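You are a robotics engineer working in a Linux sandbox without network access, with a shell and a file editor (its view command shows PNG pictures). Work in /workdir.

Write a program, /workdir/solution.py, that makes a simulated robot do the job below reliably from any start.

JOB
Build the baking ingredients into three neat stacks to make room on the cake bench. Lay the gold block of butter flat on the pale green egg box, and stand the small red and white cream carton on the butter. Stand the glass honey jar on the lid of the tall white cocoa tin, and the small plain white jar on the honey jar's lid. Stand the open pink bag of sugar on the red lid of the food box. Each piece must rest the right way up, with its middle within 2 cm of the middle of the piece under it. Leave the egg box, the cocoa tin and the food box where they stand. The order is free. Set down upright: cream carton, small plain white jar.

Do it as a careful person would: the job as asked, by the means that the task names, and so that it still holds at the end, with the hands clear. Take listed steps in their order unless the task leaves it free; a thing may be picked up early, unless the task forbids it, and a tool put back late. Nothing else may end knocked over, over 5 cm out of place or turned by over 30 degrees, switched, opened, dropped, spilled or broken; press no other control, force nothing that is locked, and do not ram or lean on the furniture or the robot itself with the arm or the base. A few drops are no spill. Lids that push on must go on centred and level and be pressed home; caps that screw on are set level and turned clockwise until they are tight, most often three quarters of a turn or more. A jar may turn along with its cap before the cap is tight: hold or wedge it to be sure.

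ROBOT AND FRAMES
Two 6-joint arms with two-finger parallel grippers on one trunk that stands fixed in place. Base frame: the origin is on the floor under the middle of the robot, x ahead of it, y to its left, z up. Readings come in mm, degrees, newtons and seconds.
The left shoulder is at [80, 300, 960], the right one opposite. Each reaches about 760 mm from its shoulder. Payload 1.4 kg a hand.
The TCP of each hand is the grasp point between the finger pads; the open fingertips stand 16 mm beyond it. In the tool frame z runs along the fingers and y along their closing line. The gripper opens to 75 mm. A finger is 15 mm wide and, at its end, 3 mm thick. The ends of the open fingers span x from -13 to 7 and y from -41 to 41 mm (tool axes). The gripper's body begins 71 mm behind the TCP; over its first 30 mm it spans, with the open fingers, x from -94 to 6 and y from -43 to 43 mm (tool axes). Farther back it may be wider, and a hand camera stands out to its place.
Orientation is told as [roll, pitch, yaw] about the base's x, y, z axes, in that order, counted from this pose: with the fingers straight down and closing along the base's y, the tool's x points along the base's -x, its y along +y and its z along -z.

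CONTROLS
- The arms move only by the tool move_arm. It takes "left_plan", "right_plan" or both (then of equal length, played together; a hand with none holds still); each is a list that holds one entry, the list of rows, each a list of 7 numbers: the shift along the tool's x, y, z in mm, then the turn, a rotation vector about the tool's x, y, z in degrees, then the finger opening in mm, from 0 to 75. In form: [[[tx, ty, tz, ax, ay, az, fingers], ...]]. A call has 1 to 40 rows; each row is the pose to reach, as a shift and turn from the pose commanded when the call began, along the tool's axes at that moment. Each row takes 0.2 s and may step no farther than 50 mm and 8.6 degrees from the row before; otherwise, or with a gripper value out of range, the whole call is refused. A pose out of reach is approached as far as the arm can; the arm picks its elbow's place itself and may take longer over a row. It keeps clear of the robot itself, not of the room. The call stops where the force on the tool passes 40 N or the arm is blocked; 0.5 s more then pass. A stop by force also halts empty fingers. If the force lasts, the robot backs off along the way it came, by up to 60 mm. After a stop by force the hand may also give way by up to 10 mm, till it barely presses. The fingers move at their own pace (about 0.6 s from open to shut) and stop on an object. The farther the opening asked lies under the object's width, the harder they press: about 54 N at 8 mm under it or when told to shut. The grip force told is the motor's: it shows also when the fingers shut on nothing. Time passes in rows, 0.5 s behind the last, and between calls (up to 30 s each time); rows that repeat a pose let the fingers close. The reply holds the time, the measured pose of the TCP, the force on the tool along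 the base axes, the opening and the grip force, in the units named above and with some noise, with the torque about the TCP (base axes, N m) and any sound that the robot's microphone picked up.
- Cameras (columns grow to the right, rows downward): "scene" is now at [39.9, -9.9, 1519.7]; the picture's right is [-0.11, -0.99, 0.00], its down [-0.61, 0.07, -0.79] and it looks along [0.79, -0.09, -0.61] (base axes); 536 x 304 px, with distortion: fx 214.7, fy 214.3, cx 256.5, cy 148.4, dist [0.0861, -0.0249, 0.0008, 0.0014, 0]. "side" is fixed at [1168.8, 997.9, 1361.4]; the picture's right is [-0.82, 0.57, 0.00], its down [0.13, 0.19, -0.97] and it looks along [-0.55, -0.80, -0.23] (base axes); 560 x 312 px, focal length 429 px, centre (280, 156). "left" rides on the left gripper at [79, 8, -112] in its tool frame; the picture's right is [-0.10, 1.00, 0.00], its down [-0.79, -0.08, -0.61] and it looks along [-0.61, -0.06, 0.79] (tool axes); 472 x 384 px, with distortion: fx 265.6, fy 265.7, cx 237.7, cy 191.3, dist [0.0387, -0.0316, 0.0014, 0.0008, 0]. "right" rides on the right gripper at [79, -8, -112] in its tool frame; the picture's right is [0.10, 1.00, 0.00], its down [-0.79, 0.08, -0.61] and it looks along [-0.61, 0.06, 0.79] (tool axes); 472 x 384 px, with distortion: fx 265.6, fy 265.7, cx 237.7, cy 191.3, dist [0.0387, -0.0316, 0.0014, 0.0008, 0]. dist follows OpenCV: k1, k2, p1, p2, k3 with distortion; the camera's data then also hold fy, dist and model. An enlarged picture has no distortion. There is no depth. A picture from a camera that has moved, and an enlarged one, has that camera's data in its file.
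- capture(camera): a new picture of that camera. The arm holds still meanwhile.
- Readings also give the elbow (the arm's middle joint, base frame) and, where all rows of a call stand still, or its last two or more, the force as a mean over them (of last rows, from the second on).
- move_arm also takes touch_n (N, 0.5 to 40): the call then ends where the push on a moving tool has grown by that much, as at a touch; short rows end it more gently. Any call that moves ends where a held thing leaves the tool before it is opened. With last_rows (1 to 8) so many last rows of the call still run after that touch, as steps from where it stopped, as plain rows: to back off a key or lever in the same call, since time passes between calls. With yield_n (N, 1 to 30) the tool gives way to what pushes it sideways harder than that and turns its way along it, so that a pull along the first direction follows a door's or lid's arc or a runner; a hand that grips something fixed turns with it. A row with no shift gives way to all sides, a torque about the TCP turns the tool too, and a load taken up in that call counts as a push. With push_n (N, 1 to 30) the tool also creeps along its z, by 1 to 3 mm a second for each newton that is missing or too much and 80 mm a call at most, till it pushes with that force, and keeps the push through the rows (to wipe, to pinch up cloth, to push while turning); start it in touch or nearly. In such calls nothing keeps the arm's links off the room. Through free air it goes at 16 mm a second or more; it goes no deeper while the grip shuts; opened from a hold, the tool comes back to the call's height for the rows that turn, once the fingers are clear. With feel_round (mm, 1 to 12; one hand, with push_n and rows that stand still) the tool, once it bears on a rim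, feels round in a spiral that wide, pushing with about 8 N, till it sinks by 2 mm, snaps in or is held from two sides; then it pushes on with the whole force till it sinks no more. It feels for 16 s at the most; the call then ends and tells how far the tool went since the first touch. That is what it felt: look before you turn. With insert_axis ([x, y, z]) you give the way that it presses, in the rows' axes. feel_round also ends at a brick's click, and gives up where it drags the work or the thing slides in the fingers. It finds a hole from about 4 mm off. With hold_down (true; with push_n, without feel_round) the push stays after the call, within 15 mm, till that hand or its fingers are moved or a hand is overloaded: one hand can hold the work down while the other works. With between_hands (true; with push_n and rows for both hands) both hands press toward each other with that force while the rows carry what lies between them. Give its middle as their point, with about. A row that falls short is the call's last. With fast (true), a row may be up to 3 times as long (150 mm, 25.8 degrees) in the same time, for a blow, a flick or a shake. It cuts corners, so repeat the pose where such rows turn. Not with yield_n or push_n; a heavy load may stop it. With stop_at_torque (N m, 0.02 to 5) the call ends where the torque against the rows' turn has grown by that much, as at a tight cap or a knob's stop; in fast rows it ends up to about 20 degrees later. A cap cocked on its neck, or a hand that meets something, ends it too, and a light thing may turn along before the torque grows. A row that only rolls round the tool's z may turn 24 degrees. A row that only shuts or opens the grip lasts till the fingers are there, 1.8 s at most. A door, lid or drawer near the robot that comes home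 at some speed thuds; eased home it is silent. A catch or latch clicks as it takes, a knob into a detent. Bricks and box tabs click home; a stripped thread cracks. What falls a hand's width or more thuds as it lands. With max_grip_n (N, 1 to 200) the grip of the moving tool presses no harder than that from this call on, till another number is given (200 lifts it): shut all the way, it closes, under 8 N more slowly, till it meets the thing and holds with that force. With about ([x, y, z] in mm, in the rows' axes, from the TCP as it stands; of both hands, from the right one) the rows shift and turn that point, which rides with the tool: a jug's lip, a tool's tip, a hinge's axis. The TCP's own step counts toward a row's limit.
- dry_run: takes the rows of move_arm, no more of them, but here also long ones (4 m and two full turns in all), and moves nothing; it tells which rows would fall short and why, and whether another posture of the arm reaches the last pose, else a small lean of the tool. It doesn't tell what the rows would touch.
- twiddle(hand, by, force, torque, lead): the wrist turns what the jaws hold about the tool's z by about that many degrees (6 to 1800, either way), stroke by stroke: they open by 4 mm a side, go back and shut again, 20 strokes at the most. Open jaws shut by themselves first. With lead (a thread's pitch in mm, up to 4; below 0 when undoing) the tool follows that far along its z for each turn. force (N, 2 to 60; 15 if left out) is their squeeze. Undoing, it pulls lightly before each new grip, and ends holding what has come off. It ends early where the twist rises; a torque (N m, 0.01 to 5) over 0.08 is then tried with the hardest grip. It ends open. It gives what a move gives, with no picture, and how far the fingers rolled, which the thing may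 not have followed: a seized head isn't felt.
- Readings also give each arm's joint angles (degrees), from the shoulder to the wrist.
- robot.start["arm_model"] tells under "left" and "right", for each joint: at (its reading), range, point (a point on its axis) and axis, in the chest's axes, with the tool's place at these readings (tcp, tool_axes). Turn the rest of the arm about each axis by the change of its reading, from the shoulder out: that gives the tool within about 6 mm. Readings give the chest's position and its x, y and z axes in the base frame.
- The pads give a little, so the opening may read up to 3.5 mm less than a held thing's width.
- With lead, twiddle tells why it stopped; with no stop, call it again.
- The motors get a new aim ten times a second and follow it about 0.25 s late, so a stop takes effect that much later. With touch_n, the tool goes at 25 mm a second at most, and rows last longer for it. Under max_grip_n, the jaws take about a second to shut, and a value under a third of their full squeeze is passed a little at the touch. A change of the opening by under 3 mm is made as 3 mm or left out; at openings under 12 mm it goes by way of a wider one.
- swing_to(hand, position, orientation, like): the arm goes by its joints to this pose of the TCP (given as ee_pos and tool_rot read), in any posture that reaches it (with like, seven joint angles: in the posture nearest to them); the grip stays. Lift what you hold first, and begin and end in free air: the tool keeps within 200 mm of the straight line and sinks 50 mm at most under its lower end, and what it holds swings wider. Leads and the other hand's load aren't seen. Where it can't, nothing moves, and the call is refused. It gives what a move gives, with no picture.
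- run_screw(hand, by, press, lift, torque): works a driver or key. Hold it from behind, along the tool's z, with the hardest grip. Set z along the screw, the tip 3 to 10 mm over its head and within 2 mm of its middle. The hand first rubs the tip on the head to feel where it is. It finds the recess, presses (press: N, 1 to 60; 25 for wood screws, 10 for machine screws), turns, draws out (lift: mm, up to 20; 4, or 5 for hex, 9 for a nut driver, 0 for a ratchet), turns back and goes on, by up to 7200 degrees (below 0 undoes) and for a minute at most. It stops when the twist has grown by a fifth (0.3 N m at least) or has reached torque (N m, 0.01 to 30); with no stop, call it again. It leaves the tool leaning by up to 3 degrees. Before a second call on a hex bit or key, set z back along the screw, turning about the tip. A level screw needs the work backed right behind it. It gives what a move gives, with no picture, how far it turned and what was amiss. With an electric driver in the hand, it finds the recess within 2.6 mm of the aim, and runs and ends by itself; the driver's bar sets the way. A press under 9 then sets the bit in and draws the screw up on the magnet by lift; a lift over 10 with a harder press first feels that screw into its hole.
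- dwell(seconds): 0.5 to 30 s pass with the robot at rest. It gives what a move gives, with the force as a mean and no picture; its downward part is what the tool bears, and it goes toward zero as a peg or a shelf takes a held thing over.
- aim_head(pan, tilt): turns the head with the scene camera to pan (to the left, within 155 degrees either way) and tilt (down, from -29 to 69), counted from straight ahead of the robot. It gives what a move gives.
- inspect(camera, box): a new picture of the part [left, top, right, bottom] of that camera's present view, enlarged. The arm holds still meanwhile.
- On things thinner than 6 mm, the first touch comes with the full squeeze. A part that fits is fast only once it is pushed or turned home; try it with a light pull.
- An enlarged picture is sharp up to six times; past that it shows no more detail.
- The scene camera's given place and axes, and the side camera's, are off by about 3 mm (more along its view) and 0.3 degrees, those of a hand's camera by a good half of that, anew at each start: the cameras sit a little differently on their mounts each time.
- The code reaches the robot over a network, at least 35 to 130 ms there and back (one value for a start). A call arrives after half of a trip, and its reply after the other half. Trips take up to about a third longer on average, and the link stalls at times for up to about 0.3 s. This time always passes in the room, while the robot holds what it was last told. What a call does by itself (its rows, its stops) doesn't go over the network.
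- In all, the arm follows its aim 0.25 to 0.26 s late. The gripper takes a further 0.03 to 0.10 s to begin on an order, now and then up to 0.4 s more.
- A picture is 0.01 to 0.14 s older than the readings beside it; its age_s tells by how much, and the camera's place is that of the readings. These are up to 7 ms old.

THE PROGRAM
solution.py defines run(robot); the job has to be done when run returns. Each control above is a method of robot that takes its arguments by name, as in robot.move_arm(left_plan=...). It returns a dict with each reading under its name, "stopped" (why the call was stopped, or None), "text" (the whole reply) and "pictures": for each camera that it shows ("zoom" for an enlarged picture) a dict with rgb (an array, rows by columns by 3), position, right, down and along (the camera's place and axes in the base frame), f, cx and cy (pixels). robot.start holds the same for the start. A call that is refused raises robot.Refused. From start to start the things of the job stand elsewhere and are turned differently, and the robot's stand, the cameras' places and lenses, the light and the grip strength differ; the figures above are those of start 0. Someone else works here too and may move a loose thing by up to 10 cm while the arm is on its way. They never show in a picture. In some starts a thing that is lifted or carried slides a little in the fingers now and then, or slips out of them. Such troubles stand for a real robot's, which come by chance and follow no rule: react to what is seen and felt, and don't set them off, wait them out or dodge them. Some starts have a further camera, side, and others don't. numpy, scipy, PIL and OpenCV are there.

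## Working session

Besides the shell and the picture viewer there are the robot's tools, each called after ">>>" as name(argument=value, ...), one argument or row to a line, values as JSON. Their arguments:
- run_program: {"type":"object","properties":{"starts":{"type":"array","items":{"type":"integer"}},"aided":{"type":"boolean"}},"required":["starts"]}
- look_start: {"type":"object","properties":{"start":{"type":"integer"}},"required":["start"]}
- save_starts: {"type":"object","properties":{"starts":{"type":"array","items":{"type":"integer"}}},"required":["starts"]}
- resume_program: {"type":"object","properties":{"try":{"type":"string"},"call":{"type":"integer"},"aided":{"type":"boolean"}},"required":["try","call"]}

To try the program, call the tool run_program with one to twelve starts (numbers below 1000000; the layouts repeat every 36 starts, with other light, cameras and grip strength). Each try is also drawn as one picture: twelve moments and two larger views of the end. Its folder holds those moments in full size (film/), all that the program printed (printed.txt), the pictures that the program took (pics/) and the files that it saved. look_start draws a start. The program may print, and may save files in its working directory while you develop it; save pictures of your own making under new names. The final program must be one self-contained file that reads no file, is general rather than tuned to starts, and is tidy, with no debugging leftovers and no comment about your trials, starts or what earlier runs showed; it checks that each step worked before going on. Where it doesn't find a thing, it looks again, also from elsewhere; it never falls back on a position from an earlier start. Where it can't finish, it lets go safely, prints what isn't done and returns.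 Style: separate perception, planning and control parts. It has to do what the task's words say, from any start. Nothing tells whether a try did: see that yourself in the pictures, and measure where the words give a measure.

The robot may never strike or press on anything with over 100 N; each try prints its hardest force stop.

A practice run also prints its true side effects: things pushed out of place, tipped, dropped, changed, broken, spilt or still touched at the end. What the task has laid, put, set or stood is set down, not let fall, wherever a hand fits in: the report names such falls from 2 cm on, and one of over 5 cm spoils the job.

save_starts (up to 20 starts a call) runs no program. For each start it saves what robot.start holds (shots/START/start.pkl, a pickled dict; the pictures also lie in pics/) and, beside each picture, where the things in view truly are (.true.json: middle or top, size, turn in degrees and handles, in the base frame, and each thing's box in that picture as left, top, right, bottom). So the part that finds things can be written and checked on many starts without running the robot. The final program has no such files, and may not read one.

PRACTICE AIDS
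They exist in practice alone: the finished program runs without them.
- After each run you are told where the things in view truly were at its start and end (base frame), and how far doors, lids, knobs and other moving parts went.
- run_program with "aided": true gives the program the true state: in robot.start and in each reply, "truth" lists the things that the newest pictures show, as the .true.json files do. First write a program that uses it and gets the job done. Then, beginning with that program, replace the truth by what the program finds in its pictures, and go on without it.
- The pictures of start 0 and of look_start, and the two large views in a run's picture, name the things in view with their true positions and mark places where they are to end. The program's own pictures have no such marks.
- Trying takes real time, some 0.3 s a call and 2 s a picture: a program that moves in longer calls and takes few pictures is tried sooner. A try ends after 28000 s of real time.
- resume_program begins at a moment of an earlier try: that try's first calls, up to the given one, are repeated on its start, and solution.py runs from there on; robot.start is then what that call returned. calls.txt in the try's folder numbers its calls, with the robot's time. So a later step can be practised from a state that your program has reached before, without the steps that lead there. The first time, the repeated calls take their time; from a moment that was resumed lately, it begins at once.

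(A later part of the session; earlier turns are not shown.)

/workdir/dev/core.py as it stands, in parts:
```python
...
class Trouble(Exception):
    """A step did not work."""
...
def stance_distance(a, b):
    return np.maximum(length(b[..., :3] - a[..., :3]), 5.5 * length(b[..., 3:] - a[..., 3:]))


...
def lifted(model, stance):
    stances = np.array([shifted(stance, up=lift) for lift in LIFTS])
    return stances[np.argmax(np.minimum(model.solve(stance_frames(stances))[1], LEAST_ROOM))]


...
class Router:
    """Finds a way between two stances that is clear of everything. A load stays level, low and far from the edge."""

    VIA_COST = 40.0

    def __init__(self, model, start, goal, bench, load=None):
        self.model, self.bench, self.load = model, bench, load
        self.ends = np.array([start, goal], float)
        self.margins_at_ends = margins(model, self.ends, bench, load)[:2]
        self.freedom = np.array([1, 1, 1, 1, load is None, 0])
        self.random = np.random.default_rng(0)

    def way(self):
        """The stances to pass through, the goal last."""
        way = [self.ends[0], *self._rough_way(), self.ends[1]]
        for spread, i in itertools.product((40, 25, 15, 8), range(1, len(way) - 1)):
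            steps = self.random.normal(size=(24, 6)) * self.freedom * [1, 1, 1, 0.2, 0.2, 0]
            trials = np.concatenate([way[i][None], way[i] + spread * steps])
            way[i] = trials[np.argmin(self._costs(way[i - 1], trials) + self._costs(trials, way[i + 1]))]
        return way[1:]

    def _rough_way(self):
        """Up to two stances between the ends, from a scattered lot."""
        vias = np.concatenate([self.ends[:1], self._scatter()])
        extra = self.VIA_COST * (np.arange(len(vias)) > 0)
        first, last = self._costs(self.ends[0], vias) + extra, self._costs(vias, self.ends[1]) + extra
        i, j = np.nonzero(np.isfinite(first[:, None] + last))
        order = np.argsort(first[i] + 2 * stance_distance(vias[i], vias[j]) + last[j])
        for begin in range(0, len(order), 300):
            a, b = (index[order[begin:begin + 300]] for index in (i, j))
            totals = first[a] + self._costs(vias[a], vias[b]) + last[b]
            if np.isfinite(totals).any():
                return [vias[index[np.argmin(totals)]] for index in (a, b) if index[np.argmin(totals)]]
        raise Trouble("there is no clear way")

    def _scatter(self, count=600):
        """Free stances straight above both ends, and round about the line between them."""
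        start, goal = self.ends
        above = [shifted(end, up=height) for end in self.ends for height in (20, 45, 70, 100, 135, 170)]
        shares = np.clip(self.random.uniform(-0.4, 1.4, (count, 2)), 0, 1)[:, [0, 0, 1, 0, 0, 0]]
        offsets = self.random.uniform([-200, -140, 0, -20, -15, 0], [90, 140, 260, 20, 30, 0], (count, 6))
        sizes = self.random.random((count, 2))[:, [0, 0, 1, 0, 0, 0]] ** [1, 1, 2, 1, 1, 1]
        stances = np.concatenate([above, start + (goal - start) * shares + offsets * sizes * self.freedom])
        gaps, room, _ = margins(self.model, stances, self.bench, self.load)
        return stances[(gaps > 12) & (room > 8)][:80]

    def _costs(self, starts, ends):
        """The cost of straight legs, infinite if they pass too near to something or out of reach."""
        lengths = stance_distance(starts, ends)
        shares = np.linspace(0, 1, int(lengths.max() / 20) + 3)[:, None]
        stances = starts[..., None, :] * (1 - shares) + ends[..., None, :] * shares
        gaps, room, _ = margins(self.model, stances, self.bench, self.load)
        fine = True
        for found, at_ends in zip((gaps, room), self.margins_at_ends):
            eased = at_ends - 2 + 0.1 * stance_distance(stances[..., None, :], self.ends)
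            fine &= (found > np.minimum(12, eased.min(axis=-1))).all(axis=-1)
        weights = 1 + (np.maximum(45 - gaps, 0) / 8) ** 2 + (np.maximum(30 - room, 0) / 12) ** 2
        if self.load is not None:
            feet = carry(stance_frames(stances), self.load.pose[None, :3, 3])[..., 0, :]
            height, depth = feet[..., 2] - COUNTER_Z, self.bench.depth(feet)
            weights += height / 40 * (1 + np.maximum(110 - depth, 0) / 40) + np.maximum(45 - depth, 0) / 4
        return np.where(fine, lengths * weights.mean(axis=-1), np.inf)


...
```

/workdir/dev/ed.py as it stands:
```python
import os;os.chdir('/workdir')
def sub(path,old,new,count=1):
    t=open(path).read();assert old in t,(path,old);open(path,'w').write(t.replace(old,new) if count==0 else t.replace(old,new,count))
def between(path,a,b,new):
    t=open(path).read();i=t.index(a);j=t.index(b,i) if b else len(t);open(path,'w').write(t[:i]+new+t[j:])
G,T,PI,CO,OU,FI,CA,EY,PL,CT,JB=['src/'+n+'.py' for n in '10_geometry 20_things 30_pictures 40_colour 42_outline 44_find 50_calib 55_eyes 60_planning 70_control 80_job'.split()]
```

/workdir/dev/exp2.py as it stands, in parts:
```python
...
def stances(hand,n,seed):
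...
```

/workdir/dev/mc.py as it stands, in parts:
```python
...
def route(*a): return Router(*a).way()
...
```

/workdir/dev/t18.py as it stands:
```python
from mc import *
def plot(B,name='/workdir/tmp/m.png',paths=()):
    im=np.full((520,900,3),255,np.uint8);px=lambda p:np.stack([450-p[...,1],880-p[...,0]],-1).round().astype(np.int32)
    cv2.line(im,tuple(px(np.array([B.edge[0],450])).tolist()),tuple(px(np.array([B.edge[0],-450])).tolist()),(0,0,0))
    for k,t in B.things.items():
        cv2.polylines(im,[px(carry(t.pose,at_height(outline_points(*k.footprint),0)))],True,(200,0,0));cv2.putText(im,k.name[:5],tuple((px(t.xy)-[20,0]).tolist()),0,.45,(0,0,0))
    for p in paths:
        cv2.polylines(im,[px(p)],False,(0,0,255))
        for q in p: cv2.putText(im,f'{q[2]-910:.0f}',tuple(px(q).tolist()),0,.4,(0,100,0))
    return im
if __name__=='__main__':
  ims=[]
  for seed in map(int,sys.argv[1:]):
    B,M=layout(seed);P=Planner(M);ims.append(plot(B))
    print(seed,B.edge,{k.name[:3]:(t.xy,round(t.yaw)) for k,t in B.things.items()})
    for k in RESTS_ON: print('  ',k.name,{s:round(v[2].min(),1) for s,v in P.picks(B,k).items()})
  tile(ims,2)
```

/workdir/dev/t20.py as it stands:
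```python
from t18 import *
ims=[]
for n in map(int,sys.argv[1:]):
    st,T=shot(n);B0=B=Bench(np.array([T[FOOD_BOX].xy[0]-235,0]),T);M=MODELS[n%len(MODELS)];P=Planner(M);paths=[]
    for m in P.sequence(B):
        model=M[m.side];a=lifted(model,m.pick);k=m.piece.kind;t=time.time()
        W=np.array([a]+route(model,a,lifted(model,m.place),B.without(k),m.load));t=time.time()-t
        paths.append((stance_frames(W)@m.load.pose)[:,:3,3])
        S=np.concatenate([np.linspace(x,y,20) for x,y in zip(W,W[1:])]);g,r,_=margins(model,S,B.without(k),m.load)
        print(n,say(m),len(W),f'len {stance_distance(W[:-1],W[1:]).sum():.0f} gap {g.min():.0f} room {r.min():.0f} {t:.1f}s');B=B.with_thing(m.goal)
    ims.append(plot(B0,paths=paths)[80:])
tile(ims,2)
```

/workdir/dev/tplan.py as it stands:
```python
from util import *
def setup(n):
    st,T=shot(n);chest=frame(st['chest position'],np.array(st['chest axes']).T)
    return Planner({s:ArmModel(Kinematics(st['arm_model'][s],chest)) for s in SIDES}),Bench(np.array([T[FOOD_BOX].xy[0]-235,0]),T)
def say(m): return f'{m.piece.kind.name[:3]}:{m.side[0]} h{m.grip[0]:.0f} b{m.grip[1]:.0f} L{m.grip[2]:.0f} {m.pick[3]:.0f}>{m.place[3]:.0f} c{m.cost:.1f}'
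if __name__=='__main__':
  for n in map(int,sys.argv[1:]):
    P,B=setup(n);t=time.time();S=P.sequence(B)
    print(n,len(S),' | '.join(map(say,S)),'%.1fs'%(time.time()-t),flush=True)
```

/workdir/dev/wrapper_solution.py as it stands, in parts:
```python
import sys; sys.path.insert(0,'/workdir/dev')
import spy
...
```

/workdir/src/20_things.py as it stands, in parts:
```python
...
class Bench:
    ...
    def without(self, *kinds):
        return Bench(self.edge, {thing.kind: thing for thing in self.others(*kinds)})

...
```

```bash
cd /workdir && cat > /tmp/e.py <<'EOF'
import sys; sys.path.insert(0,'/workdir/dev')
from ed import *
sub(PL,"    VIA_COST = 40.0\n","    VIA_COST, BLOCKED = 40.0, 1e5\n")
between(PL,'    def way(self):','    def _scatter(','''    def way(self):
        """The stances to pass through, the goal last."""
        for _ in range(4):
            knots = self._refine(self._rough_knots())
            ways = [knots[kept] for kept in ([0, 3], [0, 1, 3], [0, 2, 3], [0, 1, 2, 3])]
            costs = [self._costs(way[:-1], way[1:]).sum() + self.VIA_COST * len(way) for way in ways]
            if min(costs) < self.BLOCKED:
                return ways[np.argmin(costs)][1:]
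        raise Trouble("there is no clear way")

    def _rough_knots(self):
        """The ends with two stances between them, from a scattered lot."""
        start, goal = self.ends
        vias = self._scatter()
        first, last = self._costs(start, vias), self._costs(vias, goal)
        guesses = first[:, None] + 2 * stance_distance(vias[:, None], vias) + last
        i, j = np.divmod(np.argsort(guesses, axis=None)[:400], len(vias))
        best = np.argmin(first[i] + self._costs(vias[i], vias[j]) + last[j])
        return np.array([start, vias[i[best]], vias[j[best]], goal])

    def _refine(self, knots):
        for spread, i in itertools.product((40, 30, 20, 12, 8), (1, 2)):
            steps = self.random.normal(size=(30, 6)) * self.freedom * [1, 1, 1, 0.2, 0.2, 0]
            trials = np.concatenate([knots[[i]], knots[i] + spread * steps])
            knots[i] = trials[np.argmin(self._costs(knots[i - 1], trials) + self._costs(trials, knots[i + 1]))]
        return knots

''')
sub(PL,"return stances[(gaps > 12) & (room > 8)][:80]","return stances[np.argsort((gaps < 12) | (room < 12), kind=\"stable\")[:80]]")
sub(PL,'"""The cost of straight legs, infinite if they pass too near to something or out of reach."""','"""The cost of straight legs; above BLOCKED if they pass too near to something or out of reach."""')
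sub(PL,"        fine = True\n        for found, at_ends","        shortfall = 0\n        for found, at_ends")
sub(PL,"fine &= (found > np.minimum(12, eased.min(axis=-1))).all(axis=-1)","shortfall += np.maximum(np.minimum(12, eased.min(axis=-1)) - found, 0).max(axis=-1)")
sub(PL,"return np.where(fine, lengths * weights.mean(axis=-1), np.inf)","return lengths * weights.mean(axis=-1) + self.BLOCKED * (np.sign(shortfall) + shortfall)")
sub('dev/t20.py',"[a]+route(model,a,lifted(model,m.place),B.without(k),m.load)","[a,*route(model,a,lifted(model,m.place),B.without(k),m.load)]")
EOF
python3 /tmp/e.py; cd dev; export OMP_NUM_THREADS=1; for s in 51 19; do timeout 200 python3 mc.py $s $((s+1)); done; timeout 500 python3 t20.py 15 22 21 23
```

```text
51 OK 20s hon:r h50 b0 L70 24>12 c0.0 | bag:r h75 b0 L85 0>30 c1.9 | sma:r h27 b0 L75 0>12 c1.7 | cre:r h75 b0 L65 57>48 c0.2 PARK | but:l h32 b0 L30 0>0 c5.7 | cre:l h75 b0 L65 -42>0 c0.4
19 OK 15s hon:r h50 b0 L70 12>6 c0.0 | bag:r h75 b0 L85 0>24 c1.6 | but:l h26 b0 L45 0>-6 c4.4 | sma:r h27 b0 L80 0>6 c2.0 | cre:l h75 b0 L70 -23>-6 c0.4
15 bag:r h75 b0 L90 0>24 c1.6 3 len 233 gap 32 room 42 0.8s
15 but:l h26 b0 L50 0>-12 c4.2 4 len 333 gap 16 room 13 0.9s
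15 cre:l h75 b0 L65 -46>0 c2.2 4 len 265 gap 32 room 39 0.6s
15 hon:r h50 b0 L70 -6>12 c1.4 4 len 242 gap 20 room 29 0.6s
15 sma:r h27 b0 L80 0>12 c3.8 4 len 334 gap 10 room 20 0.7s
22 but:l h32 b0 L60 0>24 c9.2 4 len 267 gap 7 room 20 0.7s
22 hon:r h50 b0 L85 18>12 c0.0 4 len 268 gap 37 room 52 0.6s
22 sma:r h27 b0 L85 0>12 c12.3 4 len 355 gap 4 room 10 0.8s
22 bag:l h75 b10 L85 0>-24 c2.5 4 len 197 gap 31 room 36 0.6s
22 cre:l h75 b0 L90 8>6 c0.0 4 len 252 gap 16 room 101 0.7s
21 but:l h32 b0 L55 0>12 c3.8 4 len 214 gap 16 room 28 0.5s
21 cre:l h75 b0 L70 13>6 c0.0 4 len 226 gap 26 room 49 0.6s
21 bag:l h75 b10 L90 0>-24 c1.8 4 len 195 gap 28 room 45 0.5s
21 hon:r h50 b0 L75 6>0 c0.3 4 len 288 gap 23 room 50 0.6s
21 sma:r h27 b0 L80 0>0 c3.4 4 len 323 gap 10 room 22 0.6s
23 hon:r h50 b0 L60 18>-6 c0.0 3 len 259 gap 27 room 48 0.8s
23 bag:r h75 b0 L85 0>24 c1.7 3 len 208 gap 38 room 85 0.7s
23 but:l h26 b30 L80 12>-24 c14.8 4 len 432 gap 14 room 87 1.0s
23 cre:l h75 b0 L80 -18>-6 c0.0 4 len 266 gap 31 room 99 0.7s
23 sma:r h27 b0 L75 0>-6 c0.0 4 len 327 gap 18 room 55 0.7s
```

View /workdir/tmp/m.png

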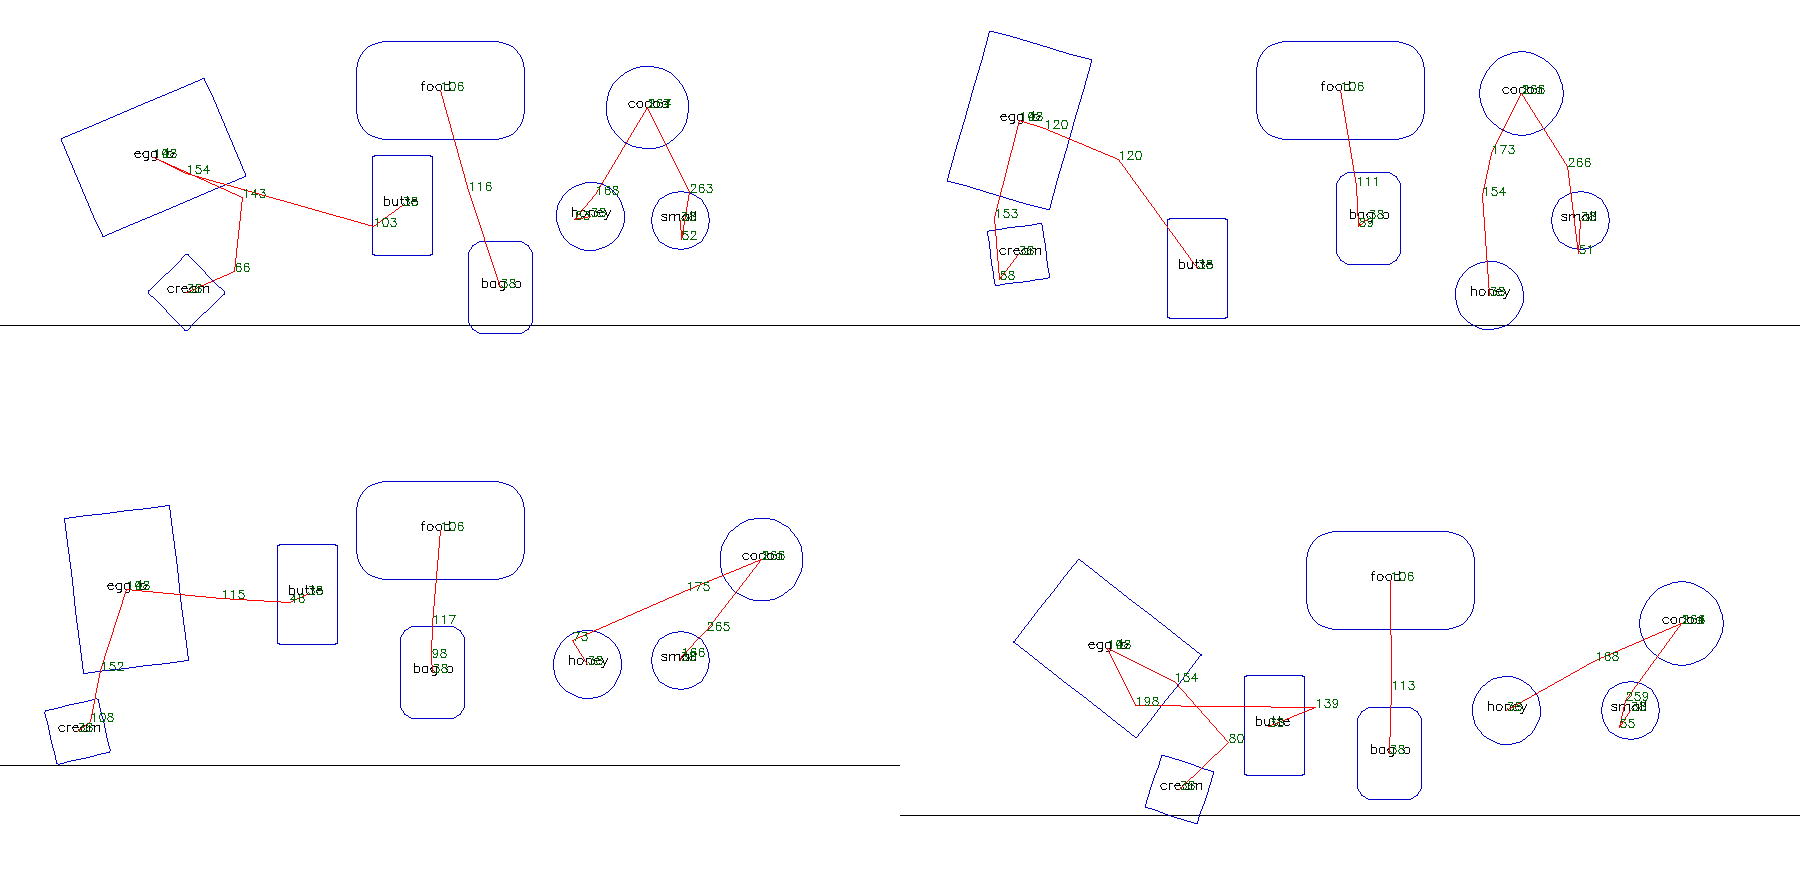

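```bash
cd /workdir; ls; ls runs | tail -5; wc -l src/*.py; cat solution.py | head -50
```

```text
dev
pics
runs
shots
solution.py
src
start0
tmp
025_start48
025_start49
025_start51
025_start57
025_start75
  194 src/10_geometry.py
  196 src/20_things.py
   98 src/30_pictures.py
   59 src/40_colour.py
  138 src/42_outline.py
  152 src/44_find.py
  117 src/50_calib.py
  165 src/55_eyes.py
  339 src/60_planning.py
  221 src/70_control.py
  165 src/80_job.py
 1844 total
import sys; sys.path.insert(0,'/workdir/dev')
import spy
def run(robot): spy.run(robot)
```

```bash
cd /workdir; cat src/10_geometry.py src/20_things.py
```

```text
"""Build the baking ingredients into three stacks.

Parts: geometry, the things, perception, planning, control, the job.
Lengths are in mm and angles in degrees. A stance is the pose of a hand as
(x, y, z, heading, lean, roll): lean 0 points the fingers down, lean 90 points them level
along the heading.
"""
import contextlib
import itertools
from dataclasses import dataclass, field, replace

import cv2
import numpy as np
from scipy.optimize import least_squares
from scipy.spatial.transform import Rotation

SIDES = {"left": 1, "right": -1}


class Trouble(Exception):
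    """A step did not work."""


class Mishap(Trouble):
    """A step did not work because something slipped or was moved."""


# ======================================================================================
# Geometry
# ======================================================================================

Y, Z = np.eye(3)[1:]
FINGERS_DOWN = np.diag([-1.0, 1.0, -1.0])


def turn(axis, degrees):
    """Rotation matrices about one unit axis."""
    angle = np.radians(degrees)[..., None, None]
    cross = np.cross(np.eye(3), axis)
    return np.eye(3) + np.sin(angle) * cross + (1 - np.cos(angle)) * (cross @ cross)


def frame(position, rotation=np.eye(3)):
    position = np.asarray(position, float)
    result = np.zeros(np.broadcast_shapes(position.shape[:-1], rotation.shape[:-2]) + (4, 4))
    result[..., :3, :3], result[..., :3, 3], result[..., 3, 3] = rotation, position, 1
    return result


def nudge(six):
    """The frame of a shift followed by a rotation vector."""
    return frame(six[:3], Rotation.from_rotvec(six[3:], degrees=True).as_matrix())


def six_of(frames):
    turns = Rotation.from_matrix(frames[..., :3, :3]).as_rotvec(degrees=True)
    return np.concatenate([frames[..., :3, 3], turns], axis=-1)


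def carry(frames, points):
    """Points given in each of the frames, in the frames' parent."""
    return points @ np.swapaxes(frames[..., :3, :3], -1, -2) + frames[..., None, :3, 3]


def stance_frames(stances):
    stances = np.asarray(stances, float)
    heading, lean, roll = np.moveaxis(stances[..., 3:], -1, 0)
    return frame(stances[..., :3], turn(Z, heading) @ turn(Y, -lean) @ FINGERS_DOWN @ turn(Z, roll))


def direction(degrees):
    return np.stack([np.cos(np.radians(degrees)), np.sin(np.radians(degrees))], axis=-1)


def bearing(vectors):
    return np.degrees(np.arctan2(vectors[..., 1], vectors[..., 0]))


def wrap(degrees, period=360):
    return (degrees + period / 2) % period - period / 2


def length(vectors):
    return np.linalg.norm(vectors, axis=-1)


def unit(vectors):
    return vectors / np.maximum(length(vectors), 1e-9)[..., None]


class Kinematics:
    """One arm as its motors see it: a turning pillar, three hinges in a plane, and a wrist."""

    def __init__(self, model, chest):
        used = [i for i, (low, high) in enumerate(model["range"]) if high > low]
        self.used = used
        self.at = np.array(model["at"])[used]
        self.limits = np.array(model["range"])[used]
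        self.points = carry(chest, np.array(model["point"])[used])
        self.axes = unit(np.array(model["axis"])[used] @ chest[:3, :3].T)
        tool_axes = Rotation.from_matrix(np.array(model["tool_axes"]).T).as_matrix()
        self.tool = chest @ frame(model["tcp"], tool_axes)

        pillar, shoulder, elbow, wrist, swing, roll = self.points
        crossing = swing + self.axes[4] * ((roll - swing) @ self.axes[4])
        self.pillar = pillar[:2]
        self.shoulder = np.array([shoulder[2], length(shoulder[:2] - self.pillar)])
        self.crossing = carry(np.linalg.inv(self.tool), crossing[None])
        self.links = length(np.diff([shoulder, elbow, wrist, crossing], axis=0))
        self.signs = np.sign([self.axes[0, 2], 1, 1, 1, -self.axes[4] @ self.tool[:3, 0],
                              -self.axes[5] @ self.tool[:3, 2]])
        self.zero = self.at - self.signs * self._angles(self.tool)[0]

    def _chain(self, joints):
        """How each link has moved from the model's posture."""
        moves = []
        for i, (point, axis) in enumerate(zip(self.points, self.axes)):
            rotation = turn(axis, joints[..., i] - self.at[i])
            moves.append(frame(point - rotation @ point, rotation))
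        return list(itertools.accumulate(moves, np.matmul))

    def forward(self, joints):
        return self._chain(joints)[-1] @ self.tool

    def skeleton(self, joints):
        """Where the joints are."""
        return np.concatenate([carry(link, point[None]) for link, point in zip(self._chain(joints), self.points)], -2)

    def levers(self, joints, point):
        """For each joint, the lever of a weight that hangs at a point of the tool."""
        chain = self._chain(joints)
        axes = np.stack([link[..., :3, :3] @ axis for link, axis in zip(chain, self.axes)], -2)
        return np.cross(axes, carry(chain[-1] @ self.tool, point[None]) - self.skeleton(joints))[..., 2]

    def inverse(self, frames):
        """Joint angles, and by how many mm the arm could stretch further."""
        angles, slack = self._angles(frames)
        return self.zero + self.signs * angles, slack

    def _angles(self, frames):
        upper, fore, link = self.links
        crossing = carry(frames, self.crossing)[..., 0, :]
        out = crossing[..., :2] - self.pillar
        yaw = bearing(out)
        hand = turn(Z, -yaw) @ frames[..., :3, :3] @ FINGERS_DOWN
        pitch = bearing(hand[..., [2, 0], 2])
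        swing = -np.degrees(np.arcsin(np.clip(hand[..., 1, 2], -1, 1)))
        roll = bearing(hand[..., 1, [1, 0]])
        span = np.stack([crossing[..., 2], length(out)], -1) + link * direction(pitch) - self.shoulder
        reach = length(span)

        def corner(a, b, opposite):
            return np.degrees(np.arccos(np.clip((a * a + b * b - opposite ** 2) / (2 * a * b), -1, 1)))

        lift = bearing(span) - corner(upper, reach, fore)
        bend = 180 - corner(upper, fore, reach)
        return np.stack([yaw, lift, bend, pitch - lift - bend, swing, roll], -1), upper + fore - reach


class ArmModel:
    """The kinematics with what the motors miss: joint errors, droop, and the seats of the arm and its camera."""

    SPREAD = np.array([0.6, 0.5, 0.6, 2.8, 1.5, 2.0,     # joint offsets
                       0.4, 0.8, 0.4, 0.4, 0.5, 0.3,     # their growth over 100 degrees
                       12.0, 6.0, 4.0, 0.15, 0.2, 0.05,  # seat of the arm
                       1.2, 1.2, 2.2, 0.17, 0.17, 0.17,  # seat of the hand camera
                       0.1])                             # droop of the wrist
    LEAN, DROOP = -0.85, 0.38
    PLAY = np.array([0.17, 0.03, 0.02, 0.03, 0.08, 0.06])

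    def __init__(self, kinematics, errors=np.zeros(len(SPREAD))):
        self.kinematics = kinematics
        self.offsets, self.growth = errors[:6], errors[6:12] / 100
        foot = kinematics.points[0]
        self.seat = frame(foot, turn(Y, self.LEAN)) @ nudge(errors[12:18]) @ frame(-foot)
        self.camera_seat, self.droop = nudge(errors[18:24]), self.DROOP + errors[24]

    def _offsets(self, joints, frames):
        lever = np.sum(frames[..., :2, 2] * unit(frames[..., :2, 3] - self.kinematics.pillar), axis=-1)
        return self.offsets + self.growth * (joints - self.kinematics.at) + self.droop * lever[..., None] * np.eye(6)[3]

    def correction(self, joints, play):
        """The frame that takes read poses to true ones in this posture."""
        read = self.kinematics.forward(joints)
        true = self.seat @ self.kinematics.forward(joints + play + self._offsets(joints, read))
        return true @ np.linalg.inv(read)

    def solve(self, frames):
        """The readings of the joints that truly put the tool there, and the room that is left."""
        joints, slack = self.kinematics.inverse(np.linalg.inv(self.seat) @ frames)
        joints = joints - self._offsets(joints, frames)
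        low, high = self.kinematics.limits.T
        to_limit = np.minimum(joints - low, high - joints).min(axis=-1)
        return joints, np.minimum(slack, 3 * to_limit)


# ======================================================================================
# The things
# ======================================================================================

COUNTER_Z, COUNTER_THICKNESS = 910.0, 30.0
WELL_CENTRED = 13.0


@dataclass(frozen=True, eq=False)
class Kind:
    """A thing as level outlines from foot to top, and the ways in which it may be held."""

    name: str
    rings: tuple          # (height, half length, half width, corner radius, colour up to the next ring)
    symmetry: float       # the turn after which it looks the same; 0 if round
    label: tuple = ()     # half length and half width of a label on top
    crumple: tuple = ()   # how far a paper rim strays outward and upward, in even steps round it
    blank: bool = False   # whether its side shows nothing to follow
    weight: float = 0.0   # newtons, roughly
    squeeze: float = 0.0
    grip_heights: tuple = ()  # over its foot, the best first
    grip_backs: tuple = (0,)  # from its middle toward the hand
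    grip_skews: tuple = (0,)  # of the fingers against its sides

    @property
    def outlines(self):
        return np.array([ring[:4] for ring in self.rings], float)

    @property
    def height(self):
        return self.rings[-1][0]

    @property
    def footprint(self):
        return self.outlines[np.argmax(self.outlines[:, 2]), 1:]


def round_rings(*rings):
    return tuple((height, radius, radius, radius, colour) for height, radius, colour in rings)


BUTTER = Kind("butter", ((0, 49.5, 30, 2, "gold"), (39.5, 49.5, 30, 2, "gold")), 180,
              weight=2.4, squeeze=30, grip_heights=(22, 26, 32), grip_backs=(0, 10, 20, 30),
              grip_skews=(0, -4, 4, -8, 8, -12, 12))
EGG_BOX = Kind("egg box", ((0, 62, 38, 18, None), (34, 72, 47, 10, None), (34.1, 78, 53, 1, "green"),
                           (36, 78, 53, 1, "green"), (36.1, 76, 52, 12, "green"), (64, 71.5, 47.5, 14, "green"),
                           (70, 64.5, 40.5, 10, "green")), 180, label=(58, 35))
CARTON = Kind("cream carton", ((0, 27.5, 27.5, 2, "print"), (123.5, 27.5, 27.5, 2, "red"),
                               (123.6, 12.5, 12.5, 12.5, "gold"), (136, 12.5, 12.5, 12.5, "gold")), 90,
              weight=3.9, squeeze=40, grip_heights=(75, 90, 100))
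COCOA_TIN = Kind("cocoa tin", round_rings((0, 38.5, "white"), (111.5, 38.5, "gold"), (111.6, 41.5, "gold"),
                                          (128.5, 41.5, "gold")), 0)
HONEY_JAR = Kind("honey jar", round_rings((0, 32, "amber"), (5, 34, "glass"), (53, 34, "amber"), (67, 34, "amber"),
                                          (84, 27, "gold"), (84.1, 29.5, "gold"), (98, 29.5, "gold")), 0,
                 weight=5.8, squeeze=50, grip_heights=(50, 58))
SMALL_JAR = Kind("small jar", round_rings((0, 25.5, "white"), (57, 25.5, "white"), (57.1, 29, "white"),
                                          (70, 29, "plain")), 0,
                 blank=True, weight=1.4, squeeze=35, grip_heights=(27, 33, 61))
FOOD_BOX = Kind("food box", ((0, 74, 38, 15, None), (50, 78, 42, 18, "red"), (50.1, 84, 48.5, 28, "red"),
                             (64, 84, 48.5, 28, "red"), (68, 80, 44.5, 24, "red")), 180)
SUGAR = Kind("bag of sugar", ((0, 41.5, 25.5, 12, "pink"), (10, 45, 29.5, 14, "pink"), (60, 46, 32, 15, "pink"),
                              (112, 45, 31.9, 17, "pink"), (143.5, 41.5, 30, 16, "white")), 180,
             crumple=((-3, -1, 4, 2, -1, -2, -3, -2, -1, 4, 4, 3, 3, 4, 4, 2, 0, 0),
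                      (-1, 7, 3, -3, -6, -5, -3, 4, 7, 1, -6, -5, 1, 5, 7, 3, -2, -7)),
             weight=10.0, squeeze=50, grip_heights=(75, 85, 95), grip_backs=(0, 10, 18))

KINDS = (FOOD_BOX, CARTON, SUGAR, COCOA_TIN, HONEY_JAR, BUTTER, EGG_BOX, SMALL_JAR)
RESTS_ON = {SUGAR: FOOD_BOX, BUTTER: EGG_BOX, CARTON: BUTTER, HONEY_JAR: COCOA_TIN, SMALL_JAR: HONEY_JAR}


def outline_distance(points, half_length, half_width, corner):
    """Signed distance from a rectangle with rounded corners."""
    u = np.abs(points[..., 0]) - half_length + corner
    v = np.abs(points[..., 1]) - half_width + corner
    return np.hypot(np.maximum(u, 0), np.maximum(v, 0)) + np.minimum(np.maximum(u, v), 0) - corner


def outline_points(half_length, half_width, corner, per_side=5, per_corner=9):
    """Points round a rectangle with rounded corners, anticlockwise."""
    signs = np.array([[1, 1], [-1, 1], [-1, -1], [1, -1]])
    centres = signs * [half_length - corner + 0.01, half_width - corner + 0.01]
    arcs = [centre + corner * direction(90 * i + np.linspace(0, 90, per_corner)) for i, centre in enumerate(centres)]
    sides = [np.linspace(arcs[i][-1], arcs[(i + 1) % 4][0], per_side + 1)[1:-1] for i in range(4)]
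    return np.concatenate([part for pair in zip(arcs, sides) for part in pair])


def at_height(points, z):
    """Points of a level plane, in space."""
    return np.pad(points, ((0, 0), (0, 1)), constant_values=z)


@dataclass(frozen=True, eq=False)
class Thing:
    """A thing and the frame of the middle of its foot."""

    kind: Kind
    pose: np.ndarray

    @staticmethod
    def standing(kind, xy, yaw, foot=COUNTER_Z):
        return Thing(kind, frame([xy[0], xy[1], foot], turn(Z, yaw)))

    @property
    def xy(self):
        return self.pose[:2, 3]

    @property
    def yaw(self):
        return float(bearing(self.pose[:2, 0]))

    @property
    def foot(self):
        return self.pose[2, 3]

    @property
    def top(self):
        return self.foot + self.kind.height

    @property
    def middle(self):
        return self.pose[:3, 3] + self.pose[:3, 2] * self.kind.height / 2

    def turned(self, degrees):
        return Thing(self.kind, self.pose @ frame(np.zeros(3), turn(Z, degrees)))

    def local(self, points):
        return (points - self.pose[:3, 3]) @ self.pose[:3, :3]

    def contains(self, points, depth):
        points = self.local(points)
        height, outlines = points[..., 2], self.kind.outlines
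        sizes = (np.interp(height, outlines[:, 0], outlines[:, i]) for i in (1, 2, 3))
        return (outline_distance(points, *sizes) < -depth) & (height > depth) & (height < self.kind.height - depth)

    def distance(self, points):
        """Distance from the upright prism round the thing."""
        points = self.local(points)
        beside = outline_distance(points, *self.kind.footprint)
        beyond = np.abs(points[..., 2] - self.kind.height / 2) - self.kind.height / 2
        return np.hypot(np.maximum(beside, 0), np.maximum(beyond, 0)) + np.minimum(np.maximum(beside, beyond), 0)


@dataclass
class Bench:
    """What is known of the counter: its front edge as x = edge[0] + edge[1] * y, and the things on it."""

    edge: np.ndarray
    things: dict = field(default_factory=dict)

    def depth(self, points):
        """How far behind the front edge."""
        return points[..., 0] - self.edge[0] - self.edge[1] * points[..., 1]

    def distance(self, points):
        """Distance from the counter or the nearest thing."""
        counter = np.hypot(np.minimum(self.depth(points), 0), np.maximum(points[..., 2] - COUNTER_Z, 0))
        return np.min([counter] + [thing.distance(points) for thing in self.things.values()], axis=0)

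    def edge_hides(self, points, eye):
        """Which points the counter's edge hides from an eye that is before and below it."""
        before, behind = -self.depth(eye), self.depth(points)
        rim = COUNTER_Z + 4
        return (before > 0) & (behind > 0) & (before * (points[..., 2] - rim) < behind * (rim - eye[2]))

    @property
    def missing(self):
        return [kind for kind in KINDS if kind not in self.things]

    def others(self, *kinds):
        return [thing for kind, thing in self.things.items() if kind not in kinds]

    def with_thing(self, thing):
        return Bench(self.edge, {**self.things, thing.kind: thing})

    def without(self, *kinds):
        return Bench(self.edge, {thing.kind: thing for thing in self.others(*kinds)})

    def off_centre(self, kind):
        """How far a piece is from the middle of what it belongs on; infinite if it is not on it."""
        piece, support = self.things.get(kind), self.things.get(RESTS_ON[kind])
        if piece is None or support is None or abs(piece.foot - support.top) > 8:
            return np.inf
        return length(piece.xy - support.xy)

    def is_stacked(self, kind):
        """Whether a thing is a stack's base, or stands well on the finished part of its stack."""
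        if kind not in RESTS_ON:
            return kind in self.things
        return self.off_centre(kind) < WELL_CENTRED and self.is_stacked(RESTS_ON[kind])

    def is_covered(self, kind):
        thing = self.things[kind]
        return any(thing.distance(other.pose[:3, 3]) < 8 and other.foot > thing.foot + 20
                   for other in self.others(kind))
```

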